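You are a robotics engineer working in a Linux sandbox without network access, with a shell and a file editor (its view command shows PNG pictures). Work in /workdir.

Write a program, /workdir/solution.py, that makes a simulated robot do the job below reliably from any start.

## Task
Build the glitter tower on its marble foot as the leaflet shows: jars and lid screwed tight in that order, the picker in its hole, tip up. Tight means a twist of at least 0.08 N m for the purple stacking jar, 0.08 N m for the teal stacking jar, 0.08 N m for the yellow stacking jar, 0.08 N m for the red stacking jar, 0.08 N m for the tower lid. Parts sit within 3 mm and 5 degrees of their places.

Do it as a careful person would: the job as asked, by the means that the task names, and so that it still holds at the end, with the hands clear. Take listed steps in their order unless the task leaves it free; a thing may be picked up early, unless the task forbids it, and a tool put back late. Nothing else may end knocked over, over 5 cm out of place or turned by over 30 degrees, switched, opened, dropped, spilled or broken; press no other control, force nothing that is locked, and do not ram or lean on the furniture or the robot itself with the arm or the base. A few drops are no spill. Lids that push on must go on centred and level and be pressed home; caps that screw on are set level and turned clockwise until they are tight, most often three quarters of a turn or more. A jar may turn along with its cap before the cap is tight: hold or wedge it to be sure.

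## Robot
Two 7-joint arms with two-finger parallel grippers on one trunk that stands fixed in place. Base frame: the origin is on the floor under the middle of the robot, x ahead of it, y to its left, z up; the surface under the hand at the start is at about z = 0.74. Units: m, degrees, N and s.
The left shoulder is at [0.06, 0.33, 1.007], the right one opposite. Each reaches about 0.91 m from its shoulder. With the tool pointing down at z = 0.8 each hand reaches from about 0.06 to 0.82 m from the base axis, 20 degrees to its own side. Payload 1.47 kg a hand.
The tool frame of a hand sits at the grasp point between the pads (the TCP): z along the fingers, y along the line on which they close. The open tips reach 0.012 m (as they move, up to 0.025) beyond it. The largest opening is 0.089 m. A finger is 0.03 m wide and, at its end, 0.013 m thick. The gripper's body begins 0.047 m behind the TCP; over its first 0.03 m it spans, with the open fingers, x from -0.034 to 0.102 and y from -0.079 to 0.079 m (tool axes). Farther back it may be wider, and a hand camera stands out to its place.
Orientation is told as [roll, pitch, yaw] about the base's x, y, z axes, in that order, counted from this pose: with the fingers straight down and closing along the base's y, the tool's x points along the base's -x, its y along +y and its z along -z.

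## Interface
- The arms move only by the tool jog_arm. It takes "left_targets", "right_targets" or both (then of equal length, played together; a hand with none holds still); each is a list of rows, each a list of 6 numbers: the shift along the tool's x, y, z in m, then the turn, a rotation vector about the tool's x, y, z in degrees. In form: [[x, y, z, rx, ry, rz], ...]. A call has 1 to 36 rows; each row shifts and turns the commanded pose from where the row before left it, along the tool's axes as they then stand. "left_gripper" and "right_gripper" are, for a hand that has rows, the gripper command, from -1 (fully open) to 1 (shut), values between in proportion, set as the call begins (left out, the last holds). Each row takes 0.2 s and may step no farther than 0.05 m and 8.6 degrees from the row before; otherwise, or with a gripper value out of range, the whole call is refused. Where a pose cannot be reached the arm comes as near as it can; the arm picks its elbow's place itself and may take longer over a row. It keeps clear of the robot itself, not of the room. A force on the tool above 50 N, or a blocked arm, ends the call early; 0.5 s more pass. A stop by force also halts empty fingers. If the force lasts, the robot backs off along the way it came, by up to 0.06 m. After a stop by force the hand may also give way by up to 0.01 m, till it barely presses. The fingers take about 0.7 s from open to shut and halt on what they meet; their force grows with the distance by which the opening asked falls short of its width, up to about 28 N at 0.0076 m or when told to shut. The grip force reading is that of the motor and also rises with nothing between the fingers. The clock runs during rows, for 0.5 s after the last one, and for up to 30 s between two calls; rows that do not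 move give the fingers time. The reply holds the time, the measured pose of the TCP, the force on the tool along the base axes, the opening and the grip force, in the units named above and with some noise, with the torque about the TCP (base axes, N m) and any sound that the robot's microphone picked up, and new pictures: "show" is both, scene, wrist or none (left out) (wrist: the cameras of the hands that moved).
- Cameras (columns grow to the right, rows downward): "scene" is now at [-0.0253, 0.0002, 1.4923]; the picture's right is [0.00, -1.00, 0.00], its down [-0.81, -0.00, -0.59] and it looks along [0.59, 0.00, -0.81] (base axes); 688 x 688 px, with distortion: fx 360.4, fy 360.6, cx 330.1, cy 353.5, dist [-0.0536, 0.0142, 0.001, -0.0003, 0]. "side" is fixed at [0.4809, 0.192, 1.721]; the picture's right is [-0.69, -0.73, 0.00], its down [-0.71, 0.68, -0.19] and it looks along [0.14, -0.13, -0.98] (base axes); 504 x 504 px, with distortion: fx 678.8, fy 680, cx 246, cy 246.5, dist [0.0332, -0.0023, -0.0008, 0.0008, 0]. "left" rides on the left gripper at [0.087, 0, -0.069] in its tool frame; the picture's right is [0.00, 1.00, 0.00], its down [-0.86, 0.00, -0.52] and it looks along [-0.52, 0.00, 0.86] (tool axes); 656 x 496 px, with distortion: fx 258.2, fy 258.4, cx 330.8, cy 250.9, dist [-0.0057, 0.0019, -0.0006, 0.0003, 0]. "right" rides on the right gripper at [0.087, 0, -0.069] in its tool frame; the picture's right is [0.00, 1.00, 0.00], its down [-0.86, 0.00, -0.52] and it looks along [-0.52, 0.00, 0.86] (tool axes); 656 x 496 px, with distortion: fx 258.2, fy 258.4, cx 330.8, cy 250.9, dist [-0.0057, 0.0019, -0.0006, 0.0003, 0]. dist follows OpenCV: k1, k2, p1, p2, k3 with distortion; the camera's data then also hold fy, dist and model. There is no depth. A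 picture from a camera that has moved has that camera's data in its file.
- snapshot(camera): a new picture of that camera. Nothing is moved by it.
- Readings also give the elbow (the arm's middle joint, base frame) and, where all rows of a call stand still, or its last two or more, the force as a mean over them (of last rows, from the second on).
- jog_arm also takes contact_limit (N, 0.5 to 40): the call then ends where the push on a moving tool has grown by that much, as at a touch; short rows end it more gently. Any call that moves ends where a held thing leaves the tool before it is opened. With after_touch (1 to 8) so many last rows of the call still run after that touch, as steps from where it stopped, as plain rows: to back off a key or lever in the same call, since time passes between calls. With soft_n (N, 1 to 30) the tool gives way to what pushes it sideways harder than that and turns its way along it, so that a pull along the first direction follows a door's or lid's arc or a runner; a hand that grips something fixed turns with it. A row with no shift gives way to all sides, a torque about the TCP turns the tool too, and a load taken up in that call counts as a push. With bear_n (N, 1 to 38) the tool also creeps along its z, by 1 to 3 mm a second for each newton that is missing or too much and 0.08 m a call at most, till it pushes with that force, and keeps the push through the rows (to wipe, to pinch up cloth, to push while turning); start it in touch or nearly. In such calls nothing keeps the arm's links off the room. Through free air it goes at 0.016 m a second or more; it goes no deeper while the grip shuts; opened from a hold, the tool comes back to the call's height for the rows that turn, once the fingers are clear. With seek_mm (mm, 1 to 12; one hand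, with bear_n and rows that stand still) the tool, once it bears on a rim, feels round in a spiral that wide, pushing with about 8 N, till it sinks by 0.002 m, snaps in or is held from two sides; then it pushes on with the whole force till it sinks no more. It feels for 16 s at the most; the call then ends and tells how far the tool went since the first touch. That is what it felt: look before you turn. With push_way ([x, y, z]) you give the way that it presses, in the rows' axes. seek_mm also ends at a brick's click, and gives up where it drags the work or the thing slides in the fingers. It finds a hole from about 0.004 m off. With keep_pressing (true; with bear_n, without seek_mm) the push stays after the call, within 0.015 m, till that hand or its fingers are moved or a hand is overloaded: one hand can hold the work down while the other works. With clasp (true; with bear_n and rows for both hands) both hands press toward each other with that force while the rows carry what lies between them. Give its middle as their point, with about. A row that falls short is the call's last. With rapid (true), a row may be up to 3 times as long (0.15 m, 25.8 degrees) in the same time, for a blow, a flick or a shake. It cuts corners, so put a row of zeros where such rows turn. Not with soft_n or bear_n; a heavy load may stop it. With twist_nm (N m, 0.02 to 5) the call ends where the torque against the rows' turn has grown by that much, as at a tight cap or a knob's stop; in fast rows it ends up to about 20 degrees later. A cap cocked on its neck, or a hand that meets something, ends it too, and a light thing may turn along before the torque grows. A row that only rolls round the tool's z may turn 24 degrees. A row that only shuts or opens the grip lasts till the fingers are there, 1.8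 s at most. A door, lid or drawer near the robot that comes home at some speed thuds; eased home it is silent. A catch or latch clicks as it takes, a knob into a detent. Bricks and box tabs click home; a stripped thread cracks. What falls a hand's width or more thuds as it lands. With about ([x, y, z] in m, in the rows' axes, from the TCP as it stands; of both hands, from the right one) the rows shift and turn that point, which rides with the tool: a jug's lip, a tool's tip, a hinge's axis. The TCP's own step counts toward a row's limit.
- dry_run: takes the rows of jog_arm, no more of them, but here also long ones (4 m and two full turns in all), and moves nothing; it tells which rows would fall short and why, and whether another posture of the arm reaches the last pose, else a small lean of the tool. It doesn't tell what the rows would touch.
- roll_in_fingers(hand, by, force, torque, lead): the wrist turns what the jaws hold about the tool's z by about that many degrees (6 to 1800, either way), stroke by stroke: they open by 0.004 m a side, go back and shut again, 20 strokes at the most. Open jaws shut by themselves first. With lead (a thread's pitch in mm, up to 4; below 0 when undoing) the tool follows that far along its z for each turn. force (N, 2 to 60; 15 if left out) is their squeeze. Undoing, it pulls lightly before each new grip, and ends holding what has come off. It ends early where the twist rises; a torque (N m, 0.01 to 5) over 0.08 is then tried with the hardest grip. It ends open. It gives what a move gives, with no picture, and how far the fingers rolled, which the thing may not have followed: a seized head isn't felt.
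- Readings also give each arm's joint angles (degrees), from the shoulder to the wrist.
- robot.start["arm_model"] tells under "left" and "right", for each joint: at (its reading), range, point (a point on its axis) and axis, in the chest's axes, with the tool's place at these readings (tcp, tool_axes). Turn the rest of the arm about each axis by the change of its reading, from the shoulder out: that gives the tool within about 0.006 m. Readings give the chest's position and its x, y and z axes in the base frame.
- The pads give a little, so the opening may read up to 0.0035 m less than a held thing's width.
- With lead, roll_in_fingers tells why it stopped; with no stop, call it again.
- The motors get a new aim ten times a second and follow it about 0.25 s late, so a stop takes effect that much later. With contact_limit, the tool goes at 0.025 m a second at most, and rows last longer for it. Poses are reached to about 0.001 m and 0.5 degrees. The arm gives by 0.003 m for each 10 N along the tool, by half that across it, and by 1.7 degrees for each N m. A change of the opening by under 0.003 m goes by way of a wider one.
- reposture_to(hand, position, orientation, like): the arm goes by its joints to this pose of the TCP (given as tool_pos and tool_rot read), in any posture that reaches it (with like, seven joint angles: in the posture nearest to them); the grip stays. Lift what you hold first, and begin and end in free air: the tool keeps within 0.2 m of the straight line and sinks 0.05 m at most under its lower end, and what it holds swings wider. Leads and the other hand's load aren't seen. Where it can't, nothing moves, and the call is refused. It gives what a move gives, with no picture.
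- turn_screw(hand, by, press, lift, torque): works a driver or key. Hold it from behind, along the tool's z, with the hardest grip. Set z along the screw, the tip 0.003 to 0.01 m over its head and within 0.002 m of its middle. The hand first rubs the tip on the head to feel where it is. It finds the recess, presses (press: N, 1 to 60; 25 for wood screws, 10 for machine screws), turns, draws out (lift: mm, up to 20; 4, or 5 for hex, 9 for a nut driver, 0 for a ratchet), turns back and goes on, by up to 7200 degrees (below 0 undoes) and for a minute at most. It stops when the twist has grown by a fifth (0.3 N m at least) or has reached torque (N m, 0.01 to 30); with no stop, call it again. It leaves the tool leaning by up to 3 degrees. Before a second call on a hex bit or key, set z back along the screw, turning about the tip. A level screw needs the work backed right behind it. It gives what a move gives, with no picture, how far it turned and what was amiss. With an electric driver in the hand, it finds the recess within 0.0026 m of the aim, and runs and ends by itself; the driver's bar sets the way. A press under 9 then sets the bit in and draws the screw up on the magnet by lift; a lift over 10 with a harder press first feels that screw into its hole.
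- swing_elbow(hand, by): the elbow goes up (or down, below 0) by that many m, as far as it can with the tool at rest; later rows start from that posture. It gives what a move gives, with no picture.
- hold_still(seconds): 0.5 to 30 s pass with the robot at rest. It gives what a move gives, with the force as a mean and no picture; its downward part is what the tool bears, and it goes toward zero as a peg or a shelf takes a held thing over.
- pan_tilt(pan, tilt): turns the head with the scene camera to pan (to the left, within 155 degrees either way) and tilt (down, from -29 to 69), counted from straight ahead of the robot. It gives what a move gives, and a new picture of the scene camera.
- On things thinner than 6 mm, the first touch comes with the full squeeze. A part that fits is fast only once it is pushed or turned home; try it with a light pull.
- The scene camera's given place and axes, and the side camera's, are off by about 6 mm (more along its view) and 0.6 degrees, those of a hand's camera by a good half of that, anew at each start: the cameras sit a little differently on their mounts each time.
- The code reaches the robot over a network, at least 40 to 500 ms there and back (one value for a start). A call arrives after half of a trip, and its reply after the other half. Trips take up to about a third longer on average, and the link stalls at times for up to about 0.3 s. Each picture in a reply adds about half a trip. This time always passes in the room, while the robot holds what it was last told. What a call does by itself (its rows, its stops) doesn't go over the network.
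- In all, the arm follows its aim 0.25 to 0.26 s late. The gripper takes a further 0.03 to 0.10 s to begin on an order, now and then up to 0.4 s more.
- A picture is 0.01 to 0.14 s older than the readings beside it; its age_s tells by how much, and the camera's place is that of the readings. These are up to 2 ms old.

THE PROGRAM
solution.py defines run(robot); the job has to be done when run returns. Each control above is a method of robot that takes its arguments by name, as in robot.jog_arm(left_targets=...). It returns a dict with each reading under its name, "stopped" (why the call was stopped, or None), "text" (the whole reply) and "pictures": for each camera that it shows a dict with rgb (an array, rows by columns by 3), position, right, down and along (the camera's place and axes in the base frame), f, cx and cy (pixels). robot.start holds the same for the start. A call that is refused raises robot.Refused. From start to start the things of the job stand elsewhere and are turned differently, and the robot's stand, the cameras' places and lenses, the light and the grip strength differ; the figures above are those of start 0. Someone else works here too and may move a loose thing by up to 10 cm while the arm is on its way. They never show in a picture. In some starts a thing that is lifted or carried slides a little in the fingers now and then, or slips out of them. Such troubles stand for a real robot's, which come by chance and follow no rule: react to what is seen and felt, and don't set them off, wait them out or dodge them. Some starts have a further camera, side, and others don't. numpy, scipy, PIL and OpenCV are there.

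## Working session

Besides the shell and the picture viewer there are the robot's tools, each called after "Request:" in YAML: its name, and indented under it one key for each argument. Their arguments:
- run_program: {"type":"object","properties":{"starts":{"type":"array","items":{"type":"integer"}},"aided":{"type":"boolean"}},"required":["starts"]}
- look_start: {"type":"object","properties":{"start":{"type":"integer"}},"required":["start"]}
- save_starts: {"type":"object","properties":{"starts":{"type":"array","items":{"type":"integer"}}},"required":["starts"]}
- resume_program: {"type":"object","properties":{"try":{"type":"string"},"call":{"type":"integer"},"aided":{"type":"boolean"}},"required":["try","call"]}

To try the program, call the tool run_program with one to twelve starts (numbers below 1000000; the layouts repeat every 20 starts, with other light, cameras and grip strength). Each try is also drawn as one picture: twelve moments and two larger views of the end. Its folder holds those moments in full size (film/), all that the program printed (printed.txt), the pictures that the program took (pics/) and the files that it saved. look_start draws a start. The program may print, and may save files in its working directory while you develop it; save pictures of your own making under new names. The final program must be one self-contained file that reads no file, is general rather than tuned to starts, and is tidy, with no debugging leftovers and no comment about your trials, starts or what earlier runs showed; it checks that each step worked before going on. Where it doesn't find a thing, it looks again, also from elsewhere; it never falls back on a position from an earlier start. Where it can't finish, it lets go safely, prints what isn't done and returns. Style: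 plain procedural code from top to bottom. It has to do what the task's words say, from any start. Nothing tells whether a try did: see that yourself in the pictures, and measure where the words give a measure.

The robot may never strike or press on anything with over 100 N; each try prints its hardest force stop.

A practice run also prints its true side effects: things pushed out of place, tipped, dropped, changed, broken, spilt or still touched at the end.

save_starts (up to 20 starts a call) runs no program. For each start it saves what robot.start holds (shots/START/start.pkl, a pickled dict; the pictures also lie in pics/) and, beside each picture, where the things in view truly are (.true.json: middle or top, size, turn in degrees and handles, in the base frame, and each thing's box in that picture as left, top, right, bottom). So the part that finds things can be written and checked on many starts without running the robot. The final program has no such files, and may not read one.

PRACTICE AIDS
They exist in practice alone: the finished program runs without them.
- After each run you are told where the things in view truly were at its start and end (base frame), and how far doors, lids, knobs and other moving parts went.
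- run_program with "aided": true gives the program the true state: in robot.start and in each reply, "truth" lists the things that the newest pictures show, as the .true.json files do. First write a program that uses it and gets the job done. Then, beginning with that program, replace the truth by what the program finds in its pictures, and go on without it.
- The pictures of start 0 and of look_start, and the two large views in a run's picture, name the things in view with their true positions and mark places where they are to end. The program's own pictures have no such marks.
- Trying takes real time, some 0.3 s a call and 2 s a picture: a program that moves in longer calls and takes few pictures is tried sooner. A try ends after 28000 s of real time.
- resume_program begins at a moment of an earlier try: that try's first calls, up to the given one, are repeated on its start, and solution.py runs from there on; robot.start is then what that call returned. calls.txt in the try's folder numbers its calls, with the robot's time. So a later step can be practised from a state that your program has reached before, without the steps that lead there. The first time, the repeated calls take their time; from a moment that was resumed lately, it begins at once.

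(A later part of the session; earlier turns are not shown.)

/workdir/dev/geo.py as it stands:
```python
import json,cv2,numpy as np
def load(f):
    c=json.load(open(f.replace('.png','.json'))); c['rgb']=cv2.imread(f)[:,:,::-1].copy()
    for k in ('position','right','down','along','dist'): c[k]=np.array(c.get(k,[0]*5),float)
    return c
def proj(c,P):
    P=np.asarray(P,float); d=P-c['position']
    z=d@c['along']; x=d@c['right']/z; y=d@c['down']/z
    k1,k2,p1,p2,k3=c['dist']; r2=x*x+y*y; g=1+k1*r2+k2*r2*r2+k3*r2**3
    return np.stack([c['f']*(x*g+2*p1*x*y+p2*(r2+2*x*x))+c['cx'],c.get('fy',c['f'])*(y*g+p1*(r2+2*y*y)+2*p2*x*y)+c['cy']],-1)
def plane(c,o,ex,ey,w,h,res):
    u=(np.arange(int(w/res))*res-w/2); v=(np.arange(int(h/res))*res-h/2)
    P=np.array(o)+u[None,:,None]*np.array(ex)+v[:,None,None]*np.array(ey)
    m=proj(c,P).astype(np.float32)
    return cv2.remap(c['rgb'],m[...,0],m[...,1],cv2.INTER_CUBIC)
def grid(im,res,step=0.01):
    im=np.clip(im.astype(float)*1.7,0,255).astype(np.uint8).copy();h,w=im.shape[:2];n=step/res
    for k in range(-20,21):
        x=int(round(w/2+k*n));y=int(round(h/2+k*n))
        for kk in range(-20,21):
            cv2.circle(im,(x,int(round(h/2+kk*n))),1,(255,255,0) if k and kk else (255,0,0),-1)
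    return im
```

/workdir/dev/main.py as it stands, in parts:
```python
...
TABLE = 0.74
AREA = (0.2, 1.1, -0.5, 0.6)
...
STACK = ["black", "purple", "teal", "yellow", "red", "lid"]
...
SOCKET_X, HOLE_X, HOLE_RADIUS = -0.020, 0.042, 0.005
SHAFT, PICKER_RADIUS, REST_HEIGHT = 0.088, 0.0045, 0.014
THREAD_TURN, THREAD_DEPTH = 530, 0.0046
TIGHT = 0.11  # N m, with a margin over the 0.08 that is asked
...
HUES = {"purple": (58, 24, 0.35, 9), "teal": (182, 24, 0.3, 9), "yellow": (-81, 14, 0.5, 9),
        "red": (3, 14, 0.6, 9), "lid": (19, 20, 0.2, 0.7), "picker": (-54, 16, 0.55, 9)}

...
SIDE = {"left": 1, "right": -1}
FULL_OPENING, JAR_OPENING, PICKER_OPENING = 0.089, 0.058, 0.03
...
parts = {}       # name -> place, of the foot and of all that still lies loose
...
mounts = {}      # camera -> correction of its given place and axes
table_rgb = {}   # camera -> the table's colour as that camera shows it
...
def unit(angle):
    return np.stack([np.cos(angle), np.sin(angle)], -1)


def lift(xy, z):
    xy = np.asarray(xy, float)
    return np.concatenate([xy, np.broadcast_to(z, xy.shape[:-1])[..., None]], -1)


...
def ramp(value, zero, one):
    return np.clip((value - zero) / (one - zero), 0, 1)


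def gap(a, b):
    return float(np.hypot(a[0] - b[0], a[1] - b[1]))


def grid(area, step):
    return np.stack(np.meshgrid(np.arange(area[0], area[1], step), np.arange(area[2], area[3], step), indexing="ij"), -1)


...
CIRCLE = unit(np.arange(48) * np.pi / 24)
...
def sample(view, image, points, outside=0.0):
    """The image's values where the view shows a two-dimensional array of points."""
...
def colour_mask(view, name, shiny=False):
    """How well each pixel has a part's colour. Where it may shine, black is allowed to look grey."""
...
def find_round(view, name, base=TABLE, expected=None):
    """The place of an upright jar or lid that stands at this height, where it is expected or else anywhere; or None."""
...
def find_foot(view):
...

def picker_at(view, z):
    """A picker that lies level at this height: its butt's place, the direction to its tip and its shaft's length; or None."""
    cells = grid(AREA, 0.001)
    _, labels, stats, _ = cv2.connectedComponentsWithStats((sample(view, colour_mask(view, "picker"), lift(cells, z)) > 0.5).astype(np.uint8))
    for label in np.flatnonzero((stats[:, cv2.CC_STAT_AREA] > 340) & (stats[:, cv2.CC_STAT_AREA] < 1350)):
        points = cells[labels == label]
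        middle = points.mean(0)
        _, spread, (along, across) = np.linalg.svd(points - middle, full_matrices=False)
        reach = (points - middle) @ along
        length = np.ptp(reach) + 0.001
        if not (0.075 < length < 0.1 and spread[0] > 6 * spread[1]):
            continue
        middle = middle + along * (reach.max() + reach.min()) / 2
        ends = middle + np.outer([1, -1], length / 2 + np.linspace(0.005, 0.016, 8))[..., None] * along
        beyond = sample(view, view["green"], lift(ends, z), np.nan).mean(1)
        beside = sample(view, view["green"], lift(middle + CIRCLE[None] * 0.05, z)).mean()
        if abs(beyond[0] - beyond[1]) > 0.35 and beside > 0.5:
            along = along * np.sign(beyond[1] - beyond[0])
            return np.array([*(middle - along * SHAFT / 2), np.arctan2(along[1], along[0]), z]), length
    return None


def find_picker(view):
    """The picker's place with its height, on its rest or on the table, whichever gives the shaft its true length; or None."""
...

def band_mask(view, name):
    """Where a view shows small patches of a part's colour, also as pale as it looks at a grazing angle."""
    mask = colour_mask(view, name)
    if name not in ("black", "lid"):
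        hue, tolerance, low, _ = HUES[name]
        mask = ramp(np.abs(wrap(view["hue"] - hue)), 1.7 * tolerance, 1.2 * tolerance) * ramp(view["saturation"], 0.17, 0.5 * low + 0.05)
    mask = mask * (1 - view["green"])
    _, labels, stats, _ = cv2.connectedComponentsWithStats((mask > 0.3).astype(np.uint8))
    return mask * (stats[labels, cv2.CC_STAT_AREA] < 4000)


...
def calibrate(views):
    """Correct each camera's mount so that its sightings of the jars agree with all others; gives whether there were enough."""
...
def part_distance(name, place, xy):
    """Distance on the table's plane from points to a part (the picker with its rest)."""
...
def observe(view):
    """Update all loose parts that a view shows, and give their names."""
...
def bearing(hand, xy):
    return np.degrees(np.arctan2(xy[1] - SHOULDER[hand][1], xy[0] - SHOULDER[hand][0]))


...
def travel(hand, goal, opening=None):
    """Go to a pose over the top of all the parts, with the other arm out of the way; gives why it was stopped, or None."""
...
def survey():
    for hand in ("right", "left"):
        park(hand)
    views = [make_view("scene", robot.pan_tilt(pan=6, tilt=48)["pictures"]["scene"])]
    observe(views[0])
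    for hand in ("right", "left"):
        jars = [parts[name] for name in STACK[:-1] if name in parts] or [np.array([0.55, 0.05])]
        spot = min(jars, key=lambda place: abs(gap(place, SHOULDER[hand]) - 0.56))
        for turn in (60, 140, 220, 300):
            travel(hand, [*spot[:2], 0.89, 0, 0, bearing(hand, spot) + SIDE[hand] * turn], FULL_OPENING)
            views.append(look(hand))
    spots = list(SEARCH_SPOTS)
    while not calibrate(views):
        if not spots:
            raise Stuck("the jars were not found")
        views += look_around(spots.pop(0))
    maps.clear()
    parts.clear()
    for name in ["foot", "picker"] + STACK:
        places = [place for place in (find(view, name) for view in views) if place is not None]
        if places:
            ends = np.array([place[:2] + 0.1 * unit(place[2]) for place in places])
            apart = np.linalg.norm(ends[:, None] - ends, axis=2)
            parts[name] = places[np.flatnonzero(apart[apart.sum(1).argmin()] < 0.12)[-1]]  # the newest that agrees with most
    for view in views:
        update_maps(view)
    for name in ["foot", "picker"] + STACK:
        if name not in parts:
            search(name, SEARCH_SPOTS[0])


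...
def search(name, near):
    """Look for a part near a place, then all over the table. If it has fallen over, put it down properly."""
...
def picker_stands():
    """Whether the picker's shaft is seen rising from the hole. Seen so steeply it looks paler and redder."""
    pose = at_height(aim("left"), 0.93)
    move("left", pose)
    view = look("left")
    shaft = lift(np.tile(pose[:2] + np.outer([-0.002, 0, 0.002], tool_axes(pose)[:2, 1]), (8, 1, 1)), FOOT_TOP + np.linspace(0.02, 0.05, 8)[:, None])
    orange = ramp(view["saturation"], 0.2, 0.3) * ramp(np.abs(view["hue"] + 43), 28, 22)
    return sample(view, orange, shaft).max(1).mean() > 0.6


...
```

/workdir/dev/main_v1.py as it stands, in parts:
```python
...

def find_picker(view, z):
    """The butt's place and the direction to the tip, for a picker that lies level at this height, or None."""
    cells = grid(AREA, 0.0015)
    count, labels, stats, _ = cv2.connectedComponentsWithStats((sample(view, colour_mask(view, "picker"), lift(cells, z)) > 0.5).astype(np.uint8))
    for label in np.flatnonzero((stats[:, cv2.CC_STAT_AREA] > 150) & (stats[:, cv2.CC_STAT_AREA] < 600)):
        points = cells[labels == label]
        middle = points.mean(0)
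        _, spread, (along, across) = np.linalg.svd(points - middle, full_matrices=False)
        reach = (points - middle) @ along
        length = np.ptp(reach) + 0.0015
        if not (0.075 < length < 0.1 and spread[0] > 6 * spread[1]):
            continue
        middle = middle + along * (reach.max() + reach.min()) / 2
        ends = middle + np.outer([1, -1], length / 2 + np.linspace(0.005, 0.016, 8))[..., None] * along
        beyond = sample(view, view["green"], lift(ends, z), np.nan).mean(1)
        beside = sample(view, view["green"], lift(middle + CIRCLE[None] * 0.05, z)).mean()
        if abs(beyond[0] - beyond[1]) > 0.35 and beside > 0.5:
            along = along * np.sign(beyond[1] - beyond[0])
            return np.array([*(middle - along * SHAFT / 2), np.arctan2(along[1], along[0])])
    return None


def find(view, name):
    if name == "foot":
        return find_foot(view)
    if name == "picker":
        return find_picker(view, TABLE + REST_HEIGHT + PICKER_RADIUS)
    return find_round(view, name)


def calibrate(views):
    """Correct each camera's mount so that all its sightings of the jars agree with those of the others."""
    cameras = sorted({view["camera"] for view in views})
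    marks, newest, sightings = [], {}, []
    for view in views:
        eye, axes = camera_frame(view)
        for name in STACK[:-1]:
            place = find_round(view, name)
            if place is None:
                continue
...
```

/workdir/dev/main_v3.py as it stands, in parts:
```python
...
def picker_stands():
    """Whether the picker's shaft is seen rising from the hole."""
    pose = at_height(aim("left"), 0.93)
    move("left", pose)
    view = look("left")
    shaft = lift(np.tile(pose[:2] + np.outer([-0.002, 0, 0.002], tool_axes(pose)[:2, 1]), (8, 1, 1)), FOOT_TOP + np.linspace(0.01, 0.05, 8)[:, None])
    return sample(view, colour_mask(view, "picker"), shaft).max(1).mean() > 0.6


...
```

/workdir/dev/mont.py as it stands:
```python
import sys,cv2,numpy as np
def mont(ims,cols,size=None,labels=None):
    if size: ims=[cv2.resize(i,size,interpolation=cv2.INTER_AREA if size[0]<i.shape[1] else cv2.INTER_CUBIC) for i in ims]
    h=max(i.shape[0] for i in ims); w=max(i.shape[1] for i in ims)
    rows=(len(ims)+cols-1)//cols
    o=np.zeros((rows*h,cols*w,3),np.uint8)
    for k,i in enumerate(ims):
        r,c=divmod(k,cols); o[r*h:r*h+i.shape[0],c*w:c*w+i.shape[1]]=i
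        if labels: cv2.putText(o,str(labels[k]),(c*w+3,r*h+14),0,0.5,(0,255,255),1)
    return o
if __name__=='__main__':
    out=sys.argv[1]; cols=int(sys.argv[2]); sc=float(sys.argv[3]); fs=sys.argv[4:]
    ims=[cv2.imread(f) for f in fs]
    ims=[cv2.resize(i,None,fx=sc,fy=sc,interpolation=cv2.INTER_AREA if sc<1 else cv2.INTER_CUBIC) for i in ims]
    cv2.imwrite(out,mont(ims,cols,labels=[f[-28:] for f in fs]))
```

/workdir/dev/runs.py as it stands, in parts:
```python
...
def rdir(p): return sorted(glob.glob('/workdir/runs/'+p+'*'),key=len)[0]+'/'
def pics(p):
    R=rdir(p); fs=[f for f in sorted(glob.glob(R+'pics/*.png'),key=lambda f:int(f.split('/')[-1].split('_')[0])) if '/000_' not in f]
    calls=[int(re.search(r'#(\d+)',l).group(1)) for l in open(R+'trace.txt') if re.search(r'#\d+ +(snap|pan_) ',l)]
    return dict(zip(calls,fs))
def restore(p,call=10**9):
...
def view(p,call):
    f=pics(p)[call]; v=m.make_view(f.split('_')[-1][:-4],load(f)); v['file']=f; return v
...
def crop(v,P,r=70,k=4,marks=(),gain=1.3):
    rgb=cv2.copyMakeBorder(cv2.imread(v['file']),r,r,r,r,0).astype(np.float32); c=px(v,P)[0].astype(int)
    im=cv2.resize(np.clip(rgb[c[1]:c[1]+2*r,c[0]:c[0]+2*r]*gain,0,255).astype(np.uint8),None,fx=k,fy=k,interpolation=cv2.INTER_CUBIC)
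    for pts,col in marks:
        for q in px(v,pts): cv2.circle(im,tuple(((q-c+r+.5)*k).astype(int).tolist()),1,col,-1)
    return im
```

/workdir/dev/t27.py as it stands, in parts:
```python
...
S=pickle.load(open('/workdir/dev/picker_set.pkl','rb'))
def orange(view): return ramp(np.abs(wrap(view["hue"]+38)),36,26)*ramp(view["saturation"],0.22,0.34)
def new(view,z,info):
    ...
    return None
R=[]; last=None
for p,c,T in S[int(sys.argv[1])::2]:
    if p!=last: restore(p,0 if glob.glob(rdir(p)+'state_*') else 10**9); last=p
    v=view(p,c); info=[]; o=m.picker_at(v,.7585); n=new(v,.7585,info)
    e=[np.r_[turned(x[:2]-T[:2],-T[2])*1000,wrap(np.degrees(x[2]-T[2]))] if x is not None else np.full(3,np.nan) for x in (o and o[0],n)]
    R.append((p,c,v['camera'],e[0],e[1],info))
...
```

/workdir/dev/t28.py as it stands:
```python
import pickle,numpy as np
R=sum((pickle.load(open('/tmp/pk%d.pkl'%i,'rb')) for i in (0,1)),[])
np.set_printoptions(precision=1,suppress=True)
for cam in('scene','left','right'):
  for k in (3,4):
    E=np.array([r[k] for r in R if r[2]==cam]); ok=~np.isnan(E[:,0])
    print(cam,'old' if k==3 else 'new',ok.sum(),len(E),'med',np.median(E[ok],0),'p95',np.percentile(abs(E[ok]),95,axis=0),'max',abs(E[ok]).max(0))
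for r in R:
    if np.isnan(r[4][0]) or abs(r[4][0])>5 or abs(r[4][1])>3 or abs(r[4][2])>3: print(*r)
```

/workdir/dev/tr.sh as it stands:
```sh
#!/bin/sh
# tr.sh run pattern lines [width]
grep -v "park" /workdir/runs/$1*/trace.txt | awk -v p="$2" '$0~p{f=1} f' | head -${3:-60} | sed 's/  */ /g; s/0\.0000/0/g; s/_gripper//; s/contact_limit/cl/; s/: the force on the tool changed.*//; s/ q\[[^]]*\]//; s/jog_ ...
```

View /workdir/v/a.png

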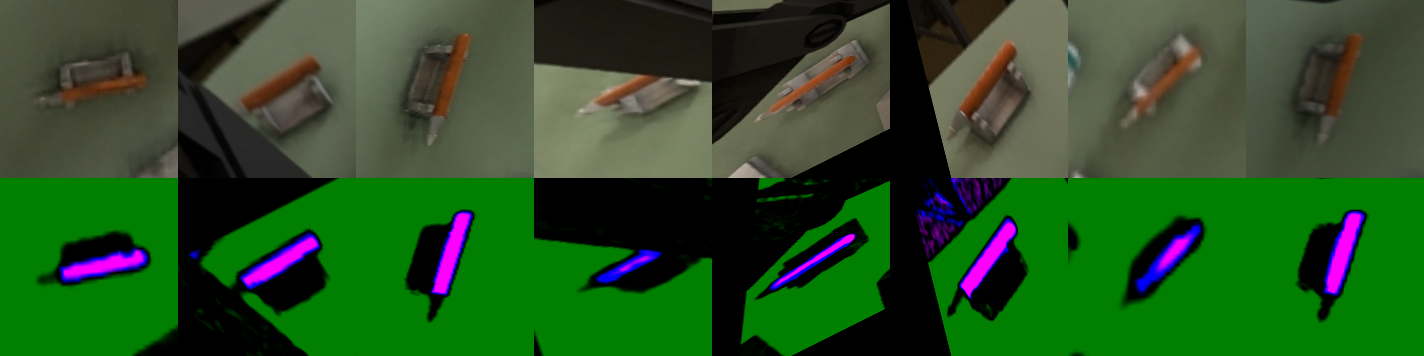

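```bash
cd /workdir; cat > /tmp/ed4.py <<'E'
s=open('/workdir/dev/main.py').read()
def rep(a,b,n=1):
    global s
    assert s.count(a)==n,(s.count(a),a)
    s=s.replace(a,b)
a=s.index('def picker_at('); b=s.index('def band_mask(')
s=s[:a]+'''def find_picker(view, z):
    """The place of a picker that lies level at this height, off the foot: its butt, the direction to its tip and the height; or None."""
    cells, mask = grid(AREA, 0.001), colour_mask(view, "picker")
    _, labels, stats, _ = cv2.connectedComponentsWithStats((sample(view, mask, lift(cells, z)) > 0.5).astype(np.uint8))
    steps, from_butt = np.arange(-100, 100) * 0.001, np.arange(-14, 104) * 0.001
    on_table, on_shaft = from_butt < 0, (from_butt >= 0) & (from_butt < SHAFT)
    for label in np.flatnonzero((stats[:, cv2.CC_STAT_AREA] > 300) & (stats[:, cv2.CC_STAT_AREA] < 2400)):
        points = cells[labels == label]
        middle = points.mean(0)
        _, spread, (along, across) = np.linalg.svd(points - middle, full_matrices=False)
        if (spread[0] < 3.5 * spread[1] or sample(view, view["green"], lift(middle + CIRCLE[None] * 0.05, z)).mean() < 0.5
                or built and part_distance("foot", parts["foot"], points).min() < -0.002):
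            continue
        # Along the line there must be table, then the orange shaft, then the pale tip.
        fits = []
        for way in (along, -along):
            strip = lift(middle + steps[:, None] * way + np.linspace(-0.003, 0.003, 5)[:, None, None] * across, z)
            orange, green = sample(view, mask, strip).max(0), sample(view, view["green"], strip, 0.5)[2]
            misses = (np.correlate(1 - orange, on_shaft) + np.correlate(orange, ~on_shaft)
                      + 0.5 * (np.correlate(1 - green, on_table) + np.correlate(green, ~on_table)))
            fits.append((misses.min(), *(middle + (steps[misses.argmin()] - from_butt[0]) * way), np.arctan2(way[1], way[0]), z))
        best, other = sorted(fits)
        if best[0] < min(18, other[0] - 5):
            return np.array(best[1:])
    return None


def find(view, name, picker_height=PICKER_HEIGHTS[0]):
    """A part's place in a view, or None. A sighting far from where the part is known to be doesn't count."""
    if name in STACK:
        place = find_round(view, name, TABLE, parts.get(name))
    elif name == "foot":
        place = find_foot(view)
    else:
        place = find_picker(view, parts[name][3] if name in parts else picker_height)
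    return None if place is None or name in parts and gap(place, parts[name]) > 0.14 else place


'''+s[b:]
rep('SHAFT, PICKER_RADIUS, REST_HEIGHT = 0.088, 0.0045, 0.014\n','SHAFT, PICKER_RADIUS = 0.088, 0.0045\nPICKER_HEIGHTS = (TABLE + PICKER_RADIUS + 0.014, TABLE + PICKER_RADIUS)  # on its rest, on the table\n')
rep('"picker": (-54, 16, 0.55, 9)','"picker": (-38, 31, 0.28, 9)')
rep('''        places = [place for place in (find(view, name) for view in views) if place is not None]
        for one, other in combinations(places, 2):
            if gap(one, other) < 0.005 and np.cos(one[2] - other[2]) > 0.9:
                parts[name] = other
                observe(views[-1])
                return
''','''        heights = PICKER_HEIGHTS if name == "picker" else [None]
        places = [place for place in (find(view, name, z) for z in heights for view in views) if place is not None]
        pairs = [(one, other) for one, other in combinations(places, 2)
                 if gap(one, other) < 0.005 and np.cos(one[2] - other[2]) > 0.9 and np.array_equal(one[3:], other[3:])]
        if pairs:
            parts[name] = min(pairs, key=lambda pair: gap(*pair))[1]
            observe(views[-1])
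            return
''')
rep('''    """Whether the picker's shaft is seen rising from the hole. Seen so steeply it looks paler and redder."""''','''    """Whether the picker's shaft is seen rising from the hole."""''')
rep('''    orange = ramp(view["saturation"], 0.2, 0.3) * ramp(np.abs(view["hue"] + 43), 28, 22)
    return sample(view, orange, shaft).max(1).mean() > 0.6''','''    return sample(view, colour_mask(view, "picker"), shaft).max(1).mean() > 0.6''')
open('/workdir/dev/main.py','w').write(s)
E
python3 /tmp/ed4.py; cd dev; python3 - <<'E'
s=open('t27.py').read()
a=s.index('def orange'); b=s.index('R=[]; last')
s=s[:a]+s[b:]
s=s.replace("o=m.picker_at(v,.7585); n=new(v,.7585,info)","o=None; n=m.find_picker(v,.7585)").replace("(o and o[0],n)","(n,n)")
open('t27.py','w').write(s)
E
(python3 t27.py 0 & python3 t27.py 1; wait); python3 t28.py | grep -v old | cut -c1-150; cd ..; grep -E "= mounts|> (search|tumble|take|set_on|put_aside|bring)|find_fallen|DROP|TRUE black|thud" runs/026_start13/trace.txt | sed 's/  */ /g' | cut -c1-190
```

```text
scene new 52 52 med [-1.9 -0.3  0.5] p95 [3.1 1.2 1.4] max [4.  1.8 1.6]
left new 159 173 med [-1.6  0.1 -0.1] p95 [4.1 2.3 1.1] max [9.5 9.6 2.5]
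right new 136 136 med [-1.8 -0.1  0.1] p95 [3.9 2.2 1.2] max [4.3 3.9 1.7]
024_start3 6 right [-0.6 -3.9 -1.4] [-0.6 -3.9 -1.4] []
024_start8 135 left [nan nan nan] [nan nan nan] []
025_start0 66 left [-5.   0.1  0. ] [-5.   0.1  0. ] []
026_start0 207 left [nan nan nan] [nan nan nan] []
026_start1 211 left [-5.2 -0.6  0.4] [-5.2 -0.6  0.4] []
026_start10 241 left [nan nan nan] [nan nan nan] []
026_start11 200 left [nan nan nan] [nan nan nan] []
026_start13 26 left [-9.   9.6 -2.3] [-9.   9.6 -2.3] []
026_start19 293 left [nan nan nan] [nan nan nan] []
026_start8 84 left [-3.3 -3.2 -0.1] [-3.3 -3.2 -0.1] []
024_start3 190 left [nan nan nan] [nan nan nan] []
024_start5 218 left [-2.   4.  -0.2] [-2.   4.  -0.2] []
024_start7 29 left [nan nan nan] [nan nan nan] []
024_start8 155 left [nan nan nan] [nan nan nan] []
024_start9 134 left [nan nan nan] [nan nan nan] []
025_start7 29 left [nan nan nan] [nan nan nan] []
025_start8 124 left [nan nan nan] [nan nan nan] []
025_start9 102 left [nan nan nan] [nan nan nan] []
026_start0 66 left [-6.6  0.7 -0.1] [-6.6  0.7 -0.1] []
026_start11 158 left [nan nan nan] [nan nan nan] []
026_start13 23 left [-9.5  9.6 -2.5] [-9.5  9.6 -2.5] []
026_start13 29 left [-6.9  9.4 -2.5] [-6.9  9.4 -2.5] []
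026_start13 170 left [ 3.   3.6 -2.2] [ 3.   3.6 -2.2] []
026_start19 58 left [nan nan nan] [nan nan nan] []
026_start8 114 left [-2.9 -4.2  0. ] [-2.9 -4.2  0. ] []
 16.6 #6 TRUE black stacking jar [0.67, 0.352, 0.756] 0 -94.0
 51.8 #29 = mounts {'left': [7.3, 2.2, -0.6, -0.18, -0.63, 1.73], 'right': [4.5, 0.0, 8.2, 0.01, -0.87, 2.13], 'scene': [-1.2, 0.5, 0.0, -0.12, -0.3, -0.0]}
 51.8 #29 > bring_foot_near
 51.8 #29 > bring_near yellow
 51.8 #29 > take left yellow [0.6923 -0.0096 0.7727 0.0000 20 137]
 90.2 #37 > put_aside left yellow 20.0000
 93.3 #38 DROP jar 0 [ 6.957e-01 -1.340e-02 7.840e-01 3.000e-01 2.010e+01 1.370e+02]
 108.0 #46 > search yellow [0.6144 -0.0271]
 125.0 #55 > bring_near lid
 125.0 #55 > take left lid [0.8965 0.2343 0.7706 0.0000 45 168]
 135.6 #59 > bring_near lid
 135.6 #59 > take left lid [0.8954 0.2480 0.7706 0.0000 45 169]
 149.1 #65 > put_aside left lid 45.0000
 162.9 #71 > bring_foot_near
 162.9 #71 > take left black [0.6821 0.3444 0.7750 0.0000 0.0000 176]
 168.9 #75 > bring_foot_near
 168.9 #75 > take left black [0.6720 0.3519 0.7750 0.0000 0.0000 177]
 181.8 #81 > set_on black [0.0011 -0.0000 0.0340]
 181.8 #82 TRUE black stacking jar [0.67, 0.351, 0.756] 0 -94.0
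 188.4 #85 DROP jar 0 [ 5.205e-01 1.095e-01 8.350e-01 -3.000e-01 2.000e-01 1.546e+02]
 197.9 #91 TRUE black stacking jar [0.516, 0.107, 0.769] 0 -119.0
 197.9 #91 > put_aside left black 0
 201.4 #93 > search black [0.5198 0.1098]
 213.3 #101 = find_fallen ({..},{..},{..}) black -> ([0.5204 0.0994 0.7740],[-0.0146 0.8317 -0.5550])
 213.3 #101 > tumble black [0.5204 0.0994 0.7740] [-0.0146 0.8317 -0.5550]
 261.0 #116 TRUE black stacking jar [0.576, 0.19, 0.76] 90 51.0
 272.2 #123 = find_fallen ({..},{..},{..}) black -> ([0.5761 0.1902 0.7595],[-0.8106 0.5856 -0.0002])
 272.2 #123 > tumble black [0.5761 0.1902 0.7595] [0.8106 -0.5856 0.0002]
 318.1 #138 TRUE black stacking jar [0.565, 0.21, 0.756] 180 18.0
 330.4 #146 = find_fallen ({..},{..},{..}) black -> None
 349.9 #154 = find_fallen ({..},{..},{..}) black -> None
 369.9 #162 = find_fallen ({..},{..},{..}) black -> None
 391.6 #170 = find_fallen ({..},{..},{..}) black -> None
 412.4 #178 = find_fallen ({..},{..},{..}) black -> None
 435.6 #187 = find_fallen ({..},{..},{..}) black -> None
```

```bash
cd /workdir; cat > dev/t30.py <<'E'
from runs import *
p=sys.argv[1]; P=pics(p); cs=sorted(P)[:9]
T={}
for l in open(rdir(p)+'trace.txt'):
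    b=re.search(r'#(\d+) +TRUE (\w+) stacking jar (\[.*\])',l)
    if b and int(b.group(1))<=cs[-1]: T.setdefault(b.group(2),[]).append((int(b.group(1)),np.array(eval(b.group(3)))))
print({k:[(c,x[:2].tolist()) for c,x in v] for k,v in T.items()})
m.mounts.clear(); m.table_rgb.clear()
vs=[view(p,c) for c in cs]
for it in (0,1):
  for c,v in zip(cs,vs):
    o=[]
    for n in m.STACK[:-1]:
        x=m.find_round(v,n)
        if x is not None: t=([x for k,x in T[n] if k<=c] or [T[n][0][1]])[-1]; o.append('%s %s'%(n[:3],((x[:2]-t[:2])*1000).round(1)))
    print(c,v['camera'],v['place'].round(2),*o)
  if not it: print(m.calibrate(vs),{c:(x[:3]*1000).round(1).tolist()+np.degrees(x[3:]).round(2).tolist() for c,x in m.mounts.items()})
E
cd dev; python3 t30.py 026_start13; grep -h "= mounts" ../runs/02[56]*/trace.txt | sed 's/.*mounts//; s/, .scene.*//'
```

```text
{'black': [(6, [0.67, 0.352])], 'purple': [(6, [0.753, 0.264])], 'teal': [(6, [0.659, 0.05])], 'yellow': [(6, [0.696, -0.01])], 'red': [(6, [0.656, 0.207])]}
3 scene [-0.02  0.01  1.5 ] tea [ 4.8 -5.7]
6 right [0.58 0.08 0.96] tea [-1.8 -0.7] yel [-2.1 -1.8] red [-2.6  0.9]
9 right [0.68 0.12 0.96] tea [-2.   2.6] yel [-2.5  1.8]
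12 right [0.74 0.03 0.96] tea [1.4 3.5] yel [1.1 2.4] red [0.3 6.6]
15 right [ 0.66 -0.05  0.96] pur [3.1 4.4] tea [2.4 0.4] yel [ 2.  -0.6] red [1.6 2.6]
20 left [ 0.59 -0.01  0.96] bla [  2.6 -20.1] tea [ 1.4 -6.3] yel [-0.9 -4.8] red [  1.9 -12.4]
23 left [ 0.7  -0.03  0.96] tea [6.7 0.1] yel [4.1 1.6] red [ 7.4 -5.1]
26 left [0.75 0.07 0.96] tea [1.5 6.5] yel [-1.   8.1] red [1.8 2.2]
29 left [0.66 0.13 0.96] tea [-5.6  2.7] yel [-8.4  4.5]
True {'left': [7.3, 2.2, -0.6, -0.18, -0.63, 1.73], 'right': [4.5, 0.0, 8.2, 0.01, -0.87, 2.13], 'scene': [-1.2, 0.5, 0.0, -0.12, -0.3, -0.0]}
3 scene [-0.02  0.01  1.5 ] tea [0.5 0.5]
6 right [0.58 0.08 0.96] tea [0.4 0.5] yel [-3.7  0.4] red [ 6.2 -3.1]
9 right [0.68 0.12 0.96] tea [0.4 0.5] yel [-3.8  0.4]
12 right [0.74 0.03 0.96] tea [0.6 0.7] yel [-3.6  0.6] red [ 6.2 -3.1]
15 right [ 0.66 -0.05  0.96] pur [ 5.2 -8.2] tea [0.2 0.7] yel [-3.9  0.6] red [ 5.7 -3.1]
20 left [ 0.59 -0.01  0.96] bla [12.1 -7.6] tea [0.6 0.2] yel [-3.5  0.1] red [ 6.2 -3.2]
23 left [ 0.7  -0.03  0.96] tea [0.4 0.5] yel [-3.7  0.3] red [ 6.  -3.1]
26 left [0.75 0.07 0.96] tea [0.4 0.4] yel [-3.8  0.2] red [ 6.  -3.2]
29 left [0.66 0.13 0.96] tea [0.5 0.6] yel [-3.7  0.4]
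 {'left': [-0.9, 4.8, -0.4, 0.1, -0.12, -0.16], 'right': [0.6, -1.1, -0.7, 0.02, -0.38, -0.06]
 {'left': [-0.9, 2.3, 5.9, -0.14, -0.29, 0.12], 'right': [1.4, 1.2, -3.2, 0.05, 0.13, 0.62]
 {'left': [0.2, -3.0, -3.4, -0.09, -0.13, 0.1], 'right': [2.2, 2.7, 1.7, 0.05, 0.26, 0.2]
 {'left': [-0.2, 4.4, 4.0, 0.41, -0.29, 0.04], 'right': [1.0, -0.5, -1.9, 0.03, -0.07, -0.16]
 {'left': [0.1, -1.0, -6.8, -0.17, 0.37, -0.02], 'right': [-0.4, -0.7, 0.8, -0.35, -0.19, 0.51]
 {'left': [-0.8, 0.6, -2.2, -0.15, -0.07, -0.1], 'right': [-1.6, -1.8, 3.3, 0.01, 0.21, -0.46]
 {'left': [3.1, -0.4, 0.2, -0.36, 0.27, -0.1], 'right': [1.9, -0.2, -4.7, 0.42, 0.26, -0.32]
 {'left': [1.9, 0.6, -2.8, 0.06, -0.02, -0.06], 'right': [-1.6, 2.4, 9.2, -0.21, 0.15, 0.06]
 {'left': [-1.1, 1.8, 2.3, -0.68, 0.35, -0.32], 'right': [1.1, -0.2, -2.4, 0.29, 0.12, 0.1]
 {'left': [0.2, 2.4, -7.4, -0.1, -0.3, -0.56], 'right': [-1.3, 3.4, 5.1, -0.08, -0.35, -0.18]
 {'left': [-0.5, 1.4, 7.1, -0.17, 0.02, 0.03], 'right': [3.7, 2.4, -2.9, -0.17, 0.21, 0.01]
 {'left': [-0.9, -3.1, -3.3, -0.05, 0.08, -0.3], 'right': [-2.4, -1.8, -1.3, 0.05, -0.22, 0.27]
 {'left': [-1.0, 4.2, -0.4, -0.11, -0.1, -0.08], 'right': [-1.2, -1.0, -1.4, 0.03, 0.03, 0.07]
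 {'left': [-0.3, -1.8, -2.1, -0.02, -0.23, -0.03], 'right': [-1.4, 1.3, 7.1, -0.21, 0.22, -0.02]
 {'left': [-0.8, 2.5, 5.9, -0.12, -0.29, 0.14], 'right': [1.3, 1.3, -3.1, 0.08, 0.14, 0.59]
 {'left': [-4.2, -0.2, 1.3, 0.22, 0.12, -0.19], 'right': [-1.6, 0.9, 3.8, -0.12, 0.0, -0.38]
 {'left': [7.3, 2.2, -0.6, -0.18, -0.63, 1.73], 'right': [4.5, 0.0, 8.2, 0.01, -0.87, 2.13]
 {'left': [-0.1, -0.9, -6.5, -0.05, 0.38, -0.06], 'right': [-0.1, 0.1, 0.4, -0.17, -0.26, 0.42]
 {'left': [-1.6, 2.6, -9.1, -0.02, 0.03, -0.16], 'right': [-0.7, -2.0, 3.5, 0.26, 0.13, -0.25]
 {'left': [0.5, -1.8, 2.4, -0.22, 0.34, 0.07], 'right': [1.7, -0.6, 2.9, -0.17, -0.02, 0.15]
 {'left': [2.6, -3.2, -1.3, -0.04, -0.08, -0.02], 'right': [0.9, -1.4, 8.5, 0.27, -0.34, 0.07]
 {'left': [-0.4, -2.5, -1.2, 0.14, -0.09, 0.3], 'right': [1.3, 1.7, -4.3, -0.02, -0.23, 0.19]
 {'left': [-1.0, 0.9, -1.0, -0.0, 0.23, 0.04], 'right': [1.5, -1.6, 4.3, -0.13, -0.17, 0.06]
 {'left': [-0.8, 0.1, 6.0, -0.6, 0.1, 0.09], 'right': [5.0, 1.9, -6.8, -0.41, -0.06, -0.2]
```

```bash
cd /workdir; cat > dev/t31.py <<'E'
from runs import *
from scipy.optimize import least_squares as ls
p=sys.argv[1]; P=pics(p); cs=sorted(P)[:9]
m.mounts.clear(); m.table_rgb.clear()
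vs=[view(p,c) for c in cs]
def spy(f,x,**k):
    for kk in (k,dict(x_scale=.001),dict(loss='soft_l1',x_scale='jac',xtol=1e-12,ftol=1e-12)):
        r=ls(f,x,**kk); X=r.x[:18].reshape(3,6); print(r.status,r.nfev,round(r.cost,2),np.c_[X[:,:3]*1000,np.degrees(X[:,3:])].round(2).tolist(), abs(r.fun[:-18]).max().round(1))
    return r
m.least_squares=spy; m.calibrate(vs)
E
cd dev; python3 t31.py 026_start13
```

```text
2 37 21.26 [[7.33, 2.2, -0.62, -0.18, -0.63, 1.73], [4.52, 0.03, 8.17, 0.01, -0.87, 2.13], [-1.24, 0.53, 0.05, -0.12, -0.3, -0.0]] 2.7
2 6 32.16 [[7.05, 2.15, -0.78, -0.19, -0.51, 1.49], [4.15, -0.01, 7.95, -0.0, -0.74, 1.91], [-1.31, 0.54, 0.05, -0.12, -0.3, -0.0]] 2.4
2 34 21.26 [[7.33, 2.2, -0.62, -0.18, -0.63, 1.73], [4.52, 0.03, 8.17, 0.01, -0.87, 2.13], [-1.24, 0.53, 0.05, -0.12, -0.3, -0.0]] 2.7
```

```bash
cd /workdir; python3 - <<'E'
s=open('/workdir/dev/main.py').read()
def rep(a,b,n=1):
    global s
    assert s.count(a)==n,(s.count(a),a)
    s=s.replace(a,b)
rep('''SHOULDER[hand]) - 0.56))
        for turn in (60, 140, 220, 300):
            travel(hand, [*spot[:2], 0.89, 0, 0, bearing(hand, spot) + SIDE[hand] * turn], FULL_OPENING)
''','''SHOULDER[hand]) - 0.6))
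        for turn, back in ((60, 0), (140, 0.08), (220, 0), (300, 0.08)):
            xy = spot[:2] - back * unit(np.radians(bearing(hand, spot)))
            travel(hand, [*xy, 0.89, 0, 0, bearing(hand, spot) + SIDE[hand] * turn], FULL_OPENING)
''')
open('/workdir/dev/main.py','w').write(s)
E
sh dev/tr.sh 026_start13 "DROP jar 0 . 5" 14 200 | sed 's/^[^:]*txt://'; cat > dev/t32.py <<'E'
from runs import *
p='026_start13'; restore(p,93); P=pics(p); cs=sorted(P); print(cs)
a=[crop(view(p,c),np.array([.516,.107,.775]),50,3) for c in cs if 88<c<=101]
b=[crop(view(p,c),np.array([.565,.21,.756]),50,3) for c in cs if 137<c<=150]
cv2.imwrite('/workdir/v/a.png',np.vstack([np.hstack(a[:4]),np.hstack(b[:4])]))
E
cd dev; python3 t32.py
```

```text
 188.4 #85 DROP jar 0 [ 5.205e-01 1.095e-01 8.350e-01 -3.000e-01 2.000e-01 1.546e+02]
 188.4 #86 l n1 [0.5202,0.1097,0.8395] r[-0.2,0.2,154.7] F[0.1,0.2,-1.0] w0.0524 g0.1 {'left': -0.17}
 190.1 #87 l n3 [0.5203,0.1097,0.8394] r[-0.2,0.2,154.7] F[-0.1,0.0,-0.4] w0.0 g20.9 {'left': 1.0}
 192.5 #87 < set_on False
 192.5 #87 > start_where_it_fell black
 192.5 #88 l n1 [0.5207,0.1093,0.8492] r[-0.2,0.2,154.7] F[-0.2,0.0,-0.7] w0.0 g21.1 
 193.8 #89 l n7 [0.5186,0.1089,0.8491] r[-0.1,0.0,-75.4] F[-0.6,-0.3,-0.9] w0.0 g22.0 
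 196.2 #90 l n1 [0.519,0.1093,0.8492] r[-0.1,0.0,-75.6] F[0.2,0.0,-0.6] w0.0583 g0.0 {'left': -0.3}
 197.9 #91 snap {'camera': 'left'}
 197.9 #91 TRUE black stacking jar [0.516, 0.107, 0.769] 0 -119.0
 197.9 #91 = fit_round {..} black [0.5200 0.1099] 0.7530 -> [0.5154 0.1080 -0]
 197.9 #91 < start_where_it_fell False
 197.9 #91 > put_aside left black 0
 197.9 #91 > put_down left 0
[3, 6, 9, 12, 15, 20, 23, 26, 29, 33, 35, 49, 52, 55, 59, 61, 63, 75, 77, 79, 82, 91, 95, 98, 101, 116, 119, 123, 138, 142, 146, 148, 151, 154, 156, 159, 162, 164, 167, 170, 172, 175, 178, 181, 184, 187]
```

View /workdir/v/a.png

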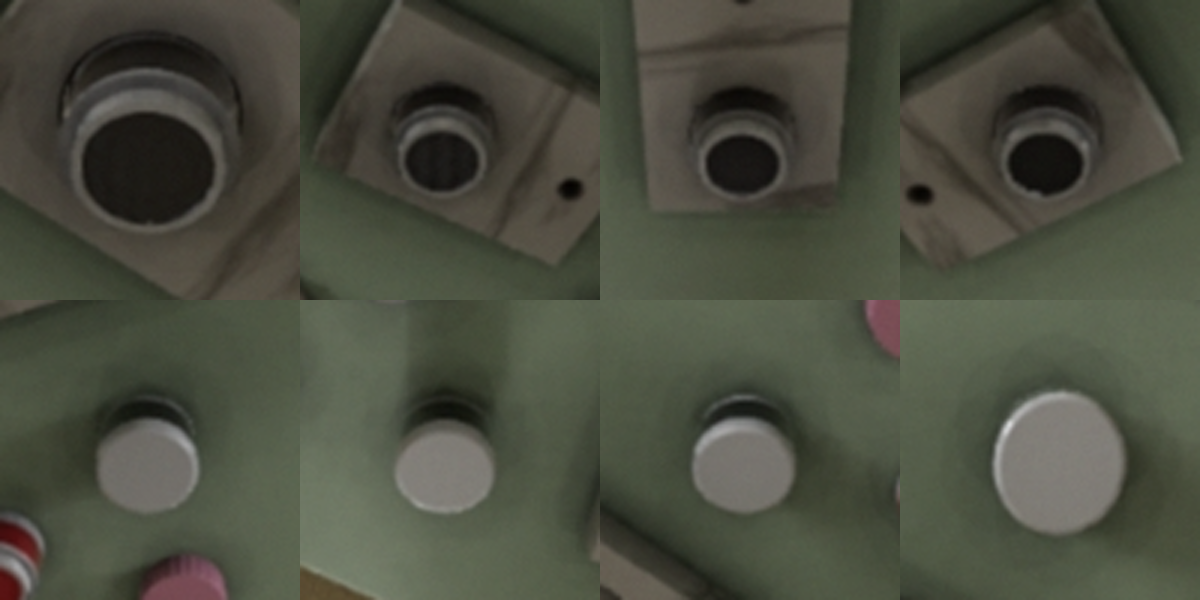

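```bash
cd /workdir; for r in 0 1 8; do echo == $r; sed -n '/> stand_picker/,$p' runs/026_start$r/trace.txt | grep -E "> (search|relay|take_p|hand_o|insert|put_down|check)|< (take_p|insert|feel)|find_fallen|DROP|TRUE (gem|picker)|picker_stands|thud" | sed 's/  */ /g; s/0\.0000/0/g; s/({..},{..},{..})//' | cut -c1-150 | head -28; done
```

```text
== 0
 488.5 #297 > take_picker
 503.4 #304 < take_picker 0.0168
 503.4 #304 > hand_over 0.0168
 525.6 #314 > insert_picker
 531.8 #318 DROP picker 6 [ 0.5747 0.0764 0.9768 0. -0.2 -72.6 ]
 531.8 #319 jog_ l n1 [0.5752,0.076,0.9529] r[-0.1,-0.2,-72.7] F[0.6,-0.2,-0.3] T[0.01,-0.03,0.02] w0.0208 g0.1 q[43,22,-21,92,8,67,128] {'left_grippe
 534.4 #320 < insert_picker False
 534.4 #320 > check_top
 537.5 #324 TRUE gem picker [0.575, 0.075, 0.802] 0 94.0
 537.5 #324 TRUE picker rest [0.554, -0.104, 0.749] 0 -148.0
 537.5 #324 > search picker [0.5752 0.0760 0.9530 -0.1000 -0.2000 -73]
 552.8 #338 = find_fallen_picker  [0.5752 0.0760 0.9530 -0.1000 -0.2000 -73] -> None
 569.2 #352 = find_fallen_picker  (0.5500,0.0800) -> None
 587.1 #366 = find_fallen_picker  (0.6800,0.2800) -> None
 606.5 #380 = find_fallen_picker  (0.5000,-0.1200) -> None
 624.5 #394 = find_fallen_picker  (0.6800,0.0500) -> None
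 643.3 #408 = find_fallen_picker  (0.4500,0.3000) -> None
== 1
 491.0 #288 > take_picker
 500.3 #293 < take_picker None
 500.3 #293 > take_picker
 507.1 #297 < take_picker 0.0167
 507.1 #297 > hand_over 0.0167
 530.7 #307 > insert_picker
 531.9 #308 DROP picker 6 [ 5.0060e-01 2.5400e-02 1.0232e+00 3.1100e+01 -2.0000e-01 1.7980e+02]
 531.9 #309 jog_ l n2 [0.4991,0.0245,1.0249] r[24.7,0.0,179.8] F[0.1,0.1,-0.3] T[0.01,-0.03,0.01] w0.0208 g0.0 q[41,2,-15,110,26,59,14] {'left_gripper
 535.1 #310 < insert_picker False
 535.1 #310 > check_top
 538.9 #313 TRUE gem picker [0.474, -0.065, 0.744] 90 -24.0
 538.9 #313 TRUE picker rest [0.568, -0.009, 0.749] 0 -135.0
 538.9 #313 > search picker [0.4994 0.0239 1.0247 25 0 180]
 558.1 #328 > take_picker
 573.6 #335 < take_picker 0.0208
 573.6 #335 > hand_over 0.0208
 595.5 #345 > insert_picker
 597.1 #346 DROP picker 6 [5.0110e-01 2.6800e-02 1.0237e+00 2.2500e+01 4.0000e-01 1.7980e+02]
 597.1 #347 jog_ l n2 [0.5013,0.0266,1.0258] r[16.0,0.2,179.8] F[-0.2,-0.5,0.1] T[0.02,-0.04,0.03] w0.0209 g0.1 q[43,5,-14,105,17,64,22] {'left_grippe
 598.1 #348 jog_ l n3 [0.5012,0.0265,1.0259] r[16.0,0.2,179.8] F[-0.4,-0.3,-0.8] T[0.01,0.0,0.0] w0.0 g22.8 q[43,5,-14,105,17,64,22] {'left_gripper': 
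 599.5 #348 < insert_picker False
 599.5 #348 > check_top
 603.3 #351 TRUE gem picker [0.284, -0.371, 0.004] 90 33.0
 603.3 #351 > search picker [0.5012 0.0265 1.0259 16 0.2000 180]
 622.1 #366 = find_fallen_picker  [0.5012 0.0265 1.0259 16 0.2000 180] -> None
 639.4 #380 = find_fallen_picker  (0.5500,0.0800) -> None
 657.9 #394 = find_fallen_picker  (0.6800,0.2800) -> None
 677.7 #408 = find_fallen_picker  (0.5000,-0.1200) -> None
== 8
 771.3 #365 > take_picker
 789.9 #372 < take_picker 0.0154
 789.9 #372 > hand_over 0.0154
 815.5 #382 > insert_picker
 817.9 #383 DROP picker 6 [ 5.0050e-01 2.2900e-02 1.0281e+00 1.2400e+01 0e+00 -1.7990e+02]
 817.9 #384 jog_ l n2 [0.5002,0.0238,1.0276] r[5.7,0.2,-179.9] F[-0.2,0.3,0.1] T[-0.02,-0.02,-0.02] w0.021 g0.0 q[45,9,-13,97,7,71,30] {'left_gripper'
 821.0 #385 < insert_picker False
 821.0 #385 > check_top
 824.0 #388 TRUE gem picker [0.514, -0.074, 0.748] 86 29.0
 824.0 #388 TRUE picker rest [0.499, -0.086, 0.749] 0 -151.0
 824.0 #388 > search picker [0.5005 0.0238 1.0281 6 0.2000 -180]
 846.3 #403 > take_picker
 858.4 #408 < take_picker None
 858.4 #408 > take_picker
 868.7 #413 < take_picker None
 868.7 #413 > take_picker
 870.1 #415 TRUE gem picker [0.51, -0.07, 0.748] 86 129.0
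 870.1 #415 < take_picker None
 870.1 #415 > take_picker
 880.9 #420 < take_picker None
 880.9 #420 > take_picker
 882.2 #422 TRUE gem picker [0.511, -0.07, 0.748] 86 130.0
 890.6 #425 < take_picker None
 890.6 #425 > take_picker
 892.0 #427 TRUE gem picker [0.513, -0.072, 0.748] 86 29.0
 892.0 #427 < take_picker None
 892.0 #427 > take_picker
 902.9 #432 < take_picker None
```

```bash
cd /workdir; sh dev/tr.sh 026_start8 "#403 .*> take_picker" 24 200 | sed 's/^[^:]*txt://' | grep -v TRUE; cat > dev/t32.py <<'E'
from runs import *
p='026_start8'; restore(p,388); P=pics(p); cs=sorted(P)
a=[crop(view(p,c),np.array([.514,-.074,.748]),100,1.5 and 2)[50:350,50:350] for c in cs if 388<c<=420]
cv2.imwrite('/workdir/v/a.png',np.hstack(a[:4]))
E
cd dev; python3 t32.py
```

```text
 846.3 #403 > take_picker
 846.3 #404 l n2 [0.4266,-0.0068,1.0105] r[-0.1,0.1,24.9] F[0.8,-0.3,-0.3] w0.0886 g0.1 
 850.1 #405 repo l n0 [0.2497,0.4501,1.0805] r[0.0,0.2,-159.9] F[0.0,0.7,-1.0] w0.0886 g0.1 
 853.3 #406 repo r n0 [0.5297,-0.0585,1.0202] r[0.1,0.2,-135.9] F[-0.5,0.4,-0.1] w0.0397 g0.0 
 855.8 #407 r n8 [0.5292,-0.0614,0.8056] r[0.0,-0.2,-136.4] F[0.2,-0.1,1.1] w0.0297 g0.0 {'right': 0.33}
 858.4 #408 snap {'camera': 'right'}
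 858.4 #408 = observe picker[0.5596 -0.0314 -2 0.7585]
 858.4 #408 < take_picker None
 858.4 #408 > take_picker
 858.4 #409 r n1 [0.5305,-0.0586,0.8159] r[0.0,-0.2,-136.4] F[0.4,0.1,-0.5] w0.0297 g0.0 {'right': 0.33}
 860.8 #410 snap {'camera': 'right'}
 860.8 #410 = observe picker[0.5597 -0.0315 -2 0.7585]
 860.8 #411 r n11 [0.5291,-0.0585,0.7756] r[0.0,-0.1,-136.9] F[-0.2,0.3,0.3] w0.0297 g0.1 {'cl': 5}
 865.3 #412 r n3 [0.5293,-0.0585,0.776] r[0.0,-0.2,-136.9] F[-0.1,-0.4,3.1] w0.0 g22.2 {'right': 1.0}
 867.0 #413 r n3 [0.5292,-0.0583,0.7749] r[0.0,-0.2,-136.9] F[0.6,0.1,-1.3] w0.0301 g0.0 {'right': 0.33}
 868.7 #413 < take_picker None
 868.7 #413 > take_picker
 868.7 #414 r n2 [0.5301,-0.0585,0.8156] r[0.0,-0.2,-136.3] F[0.2,0.0,-0.8] w0.0301 g0.1 {'right': 0.33}
 870.1 #415 snap {'camera': 'right'}
 870.1 #415 = observe picker[0.5560 -0.0268 -2 0.7585]
 870.1 #415 < take_picker None
 870.1 #415 > take_picker
 870.1 #416 r n1 [0.5265,-0.0546,0.8156] r[0.0,-0.2,-136.4] F[-0.8,-0.8,0.2] w0.0301 g0.1 {'right': 0.33}
```

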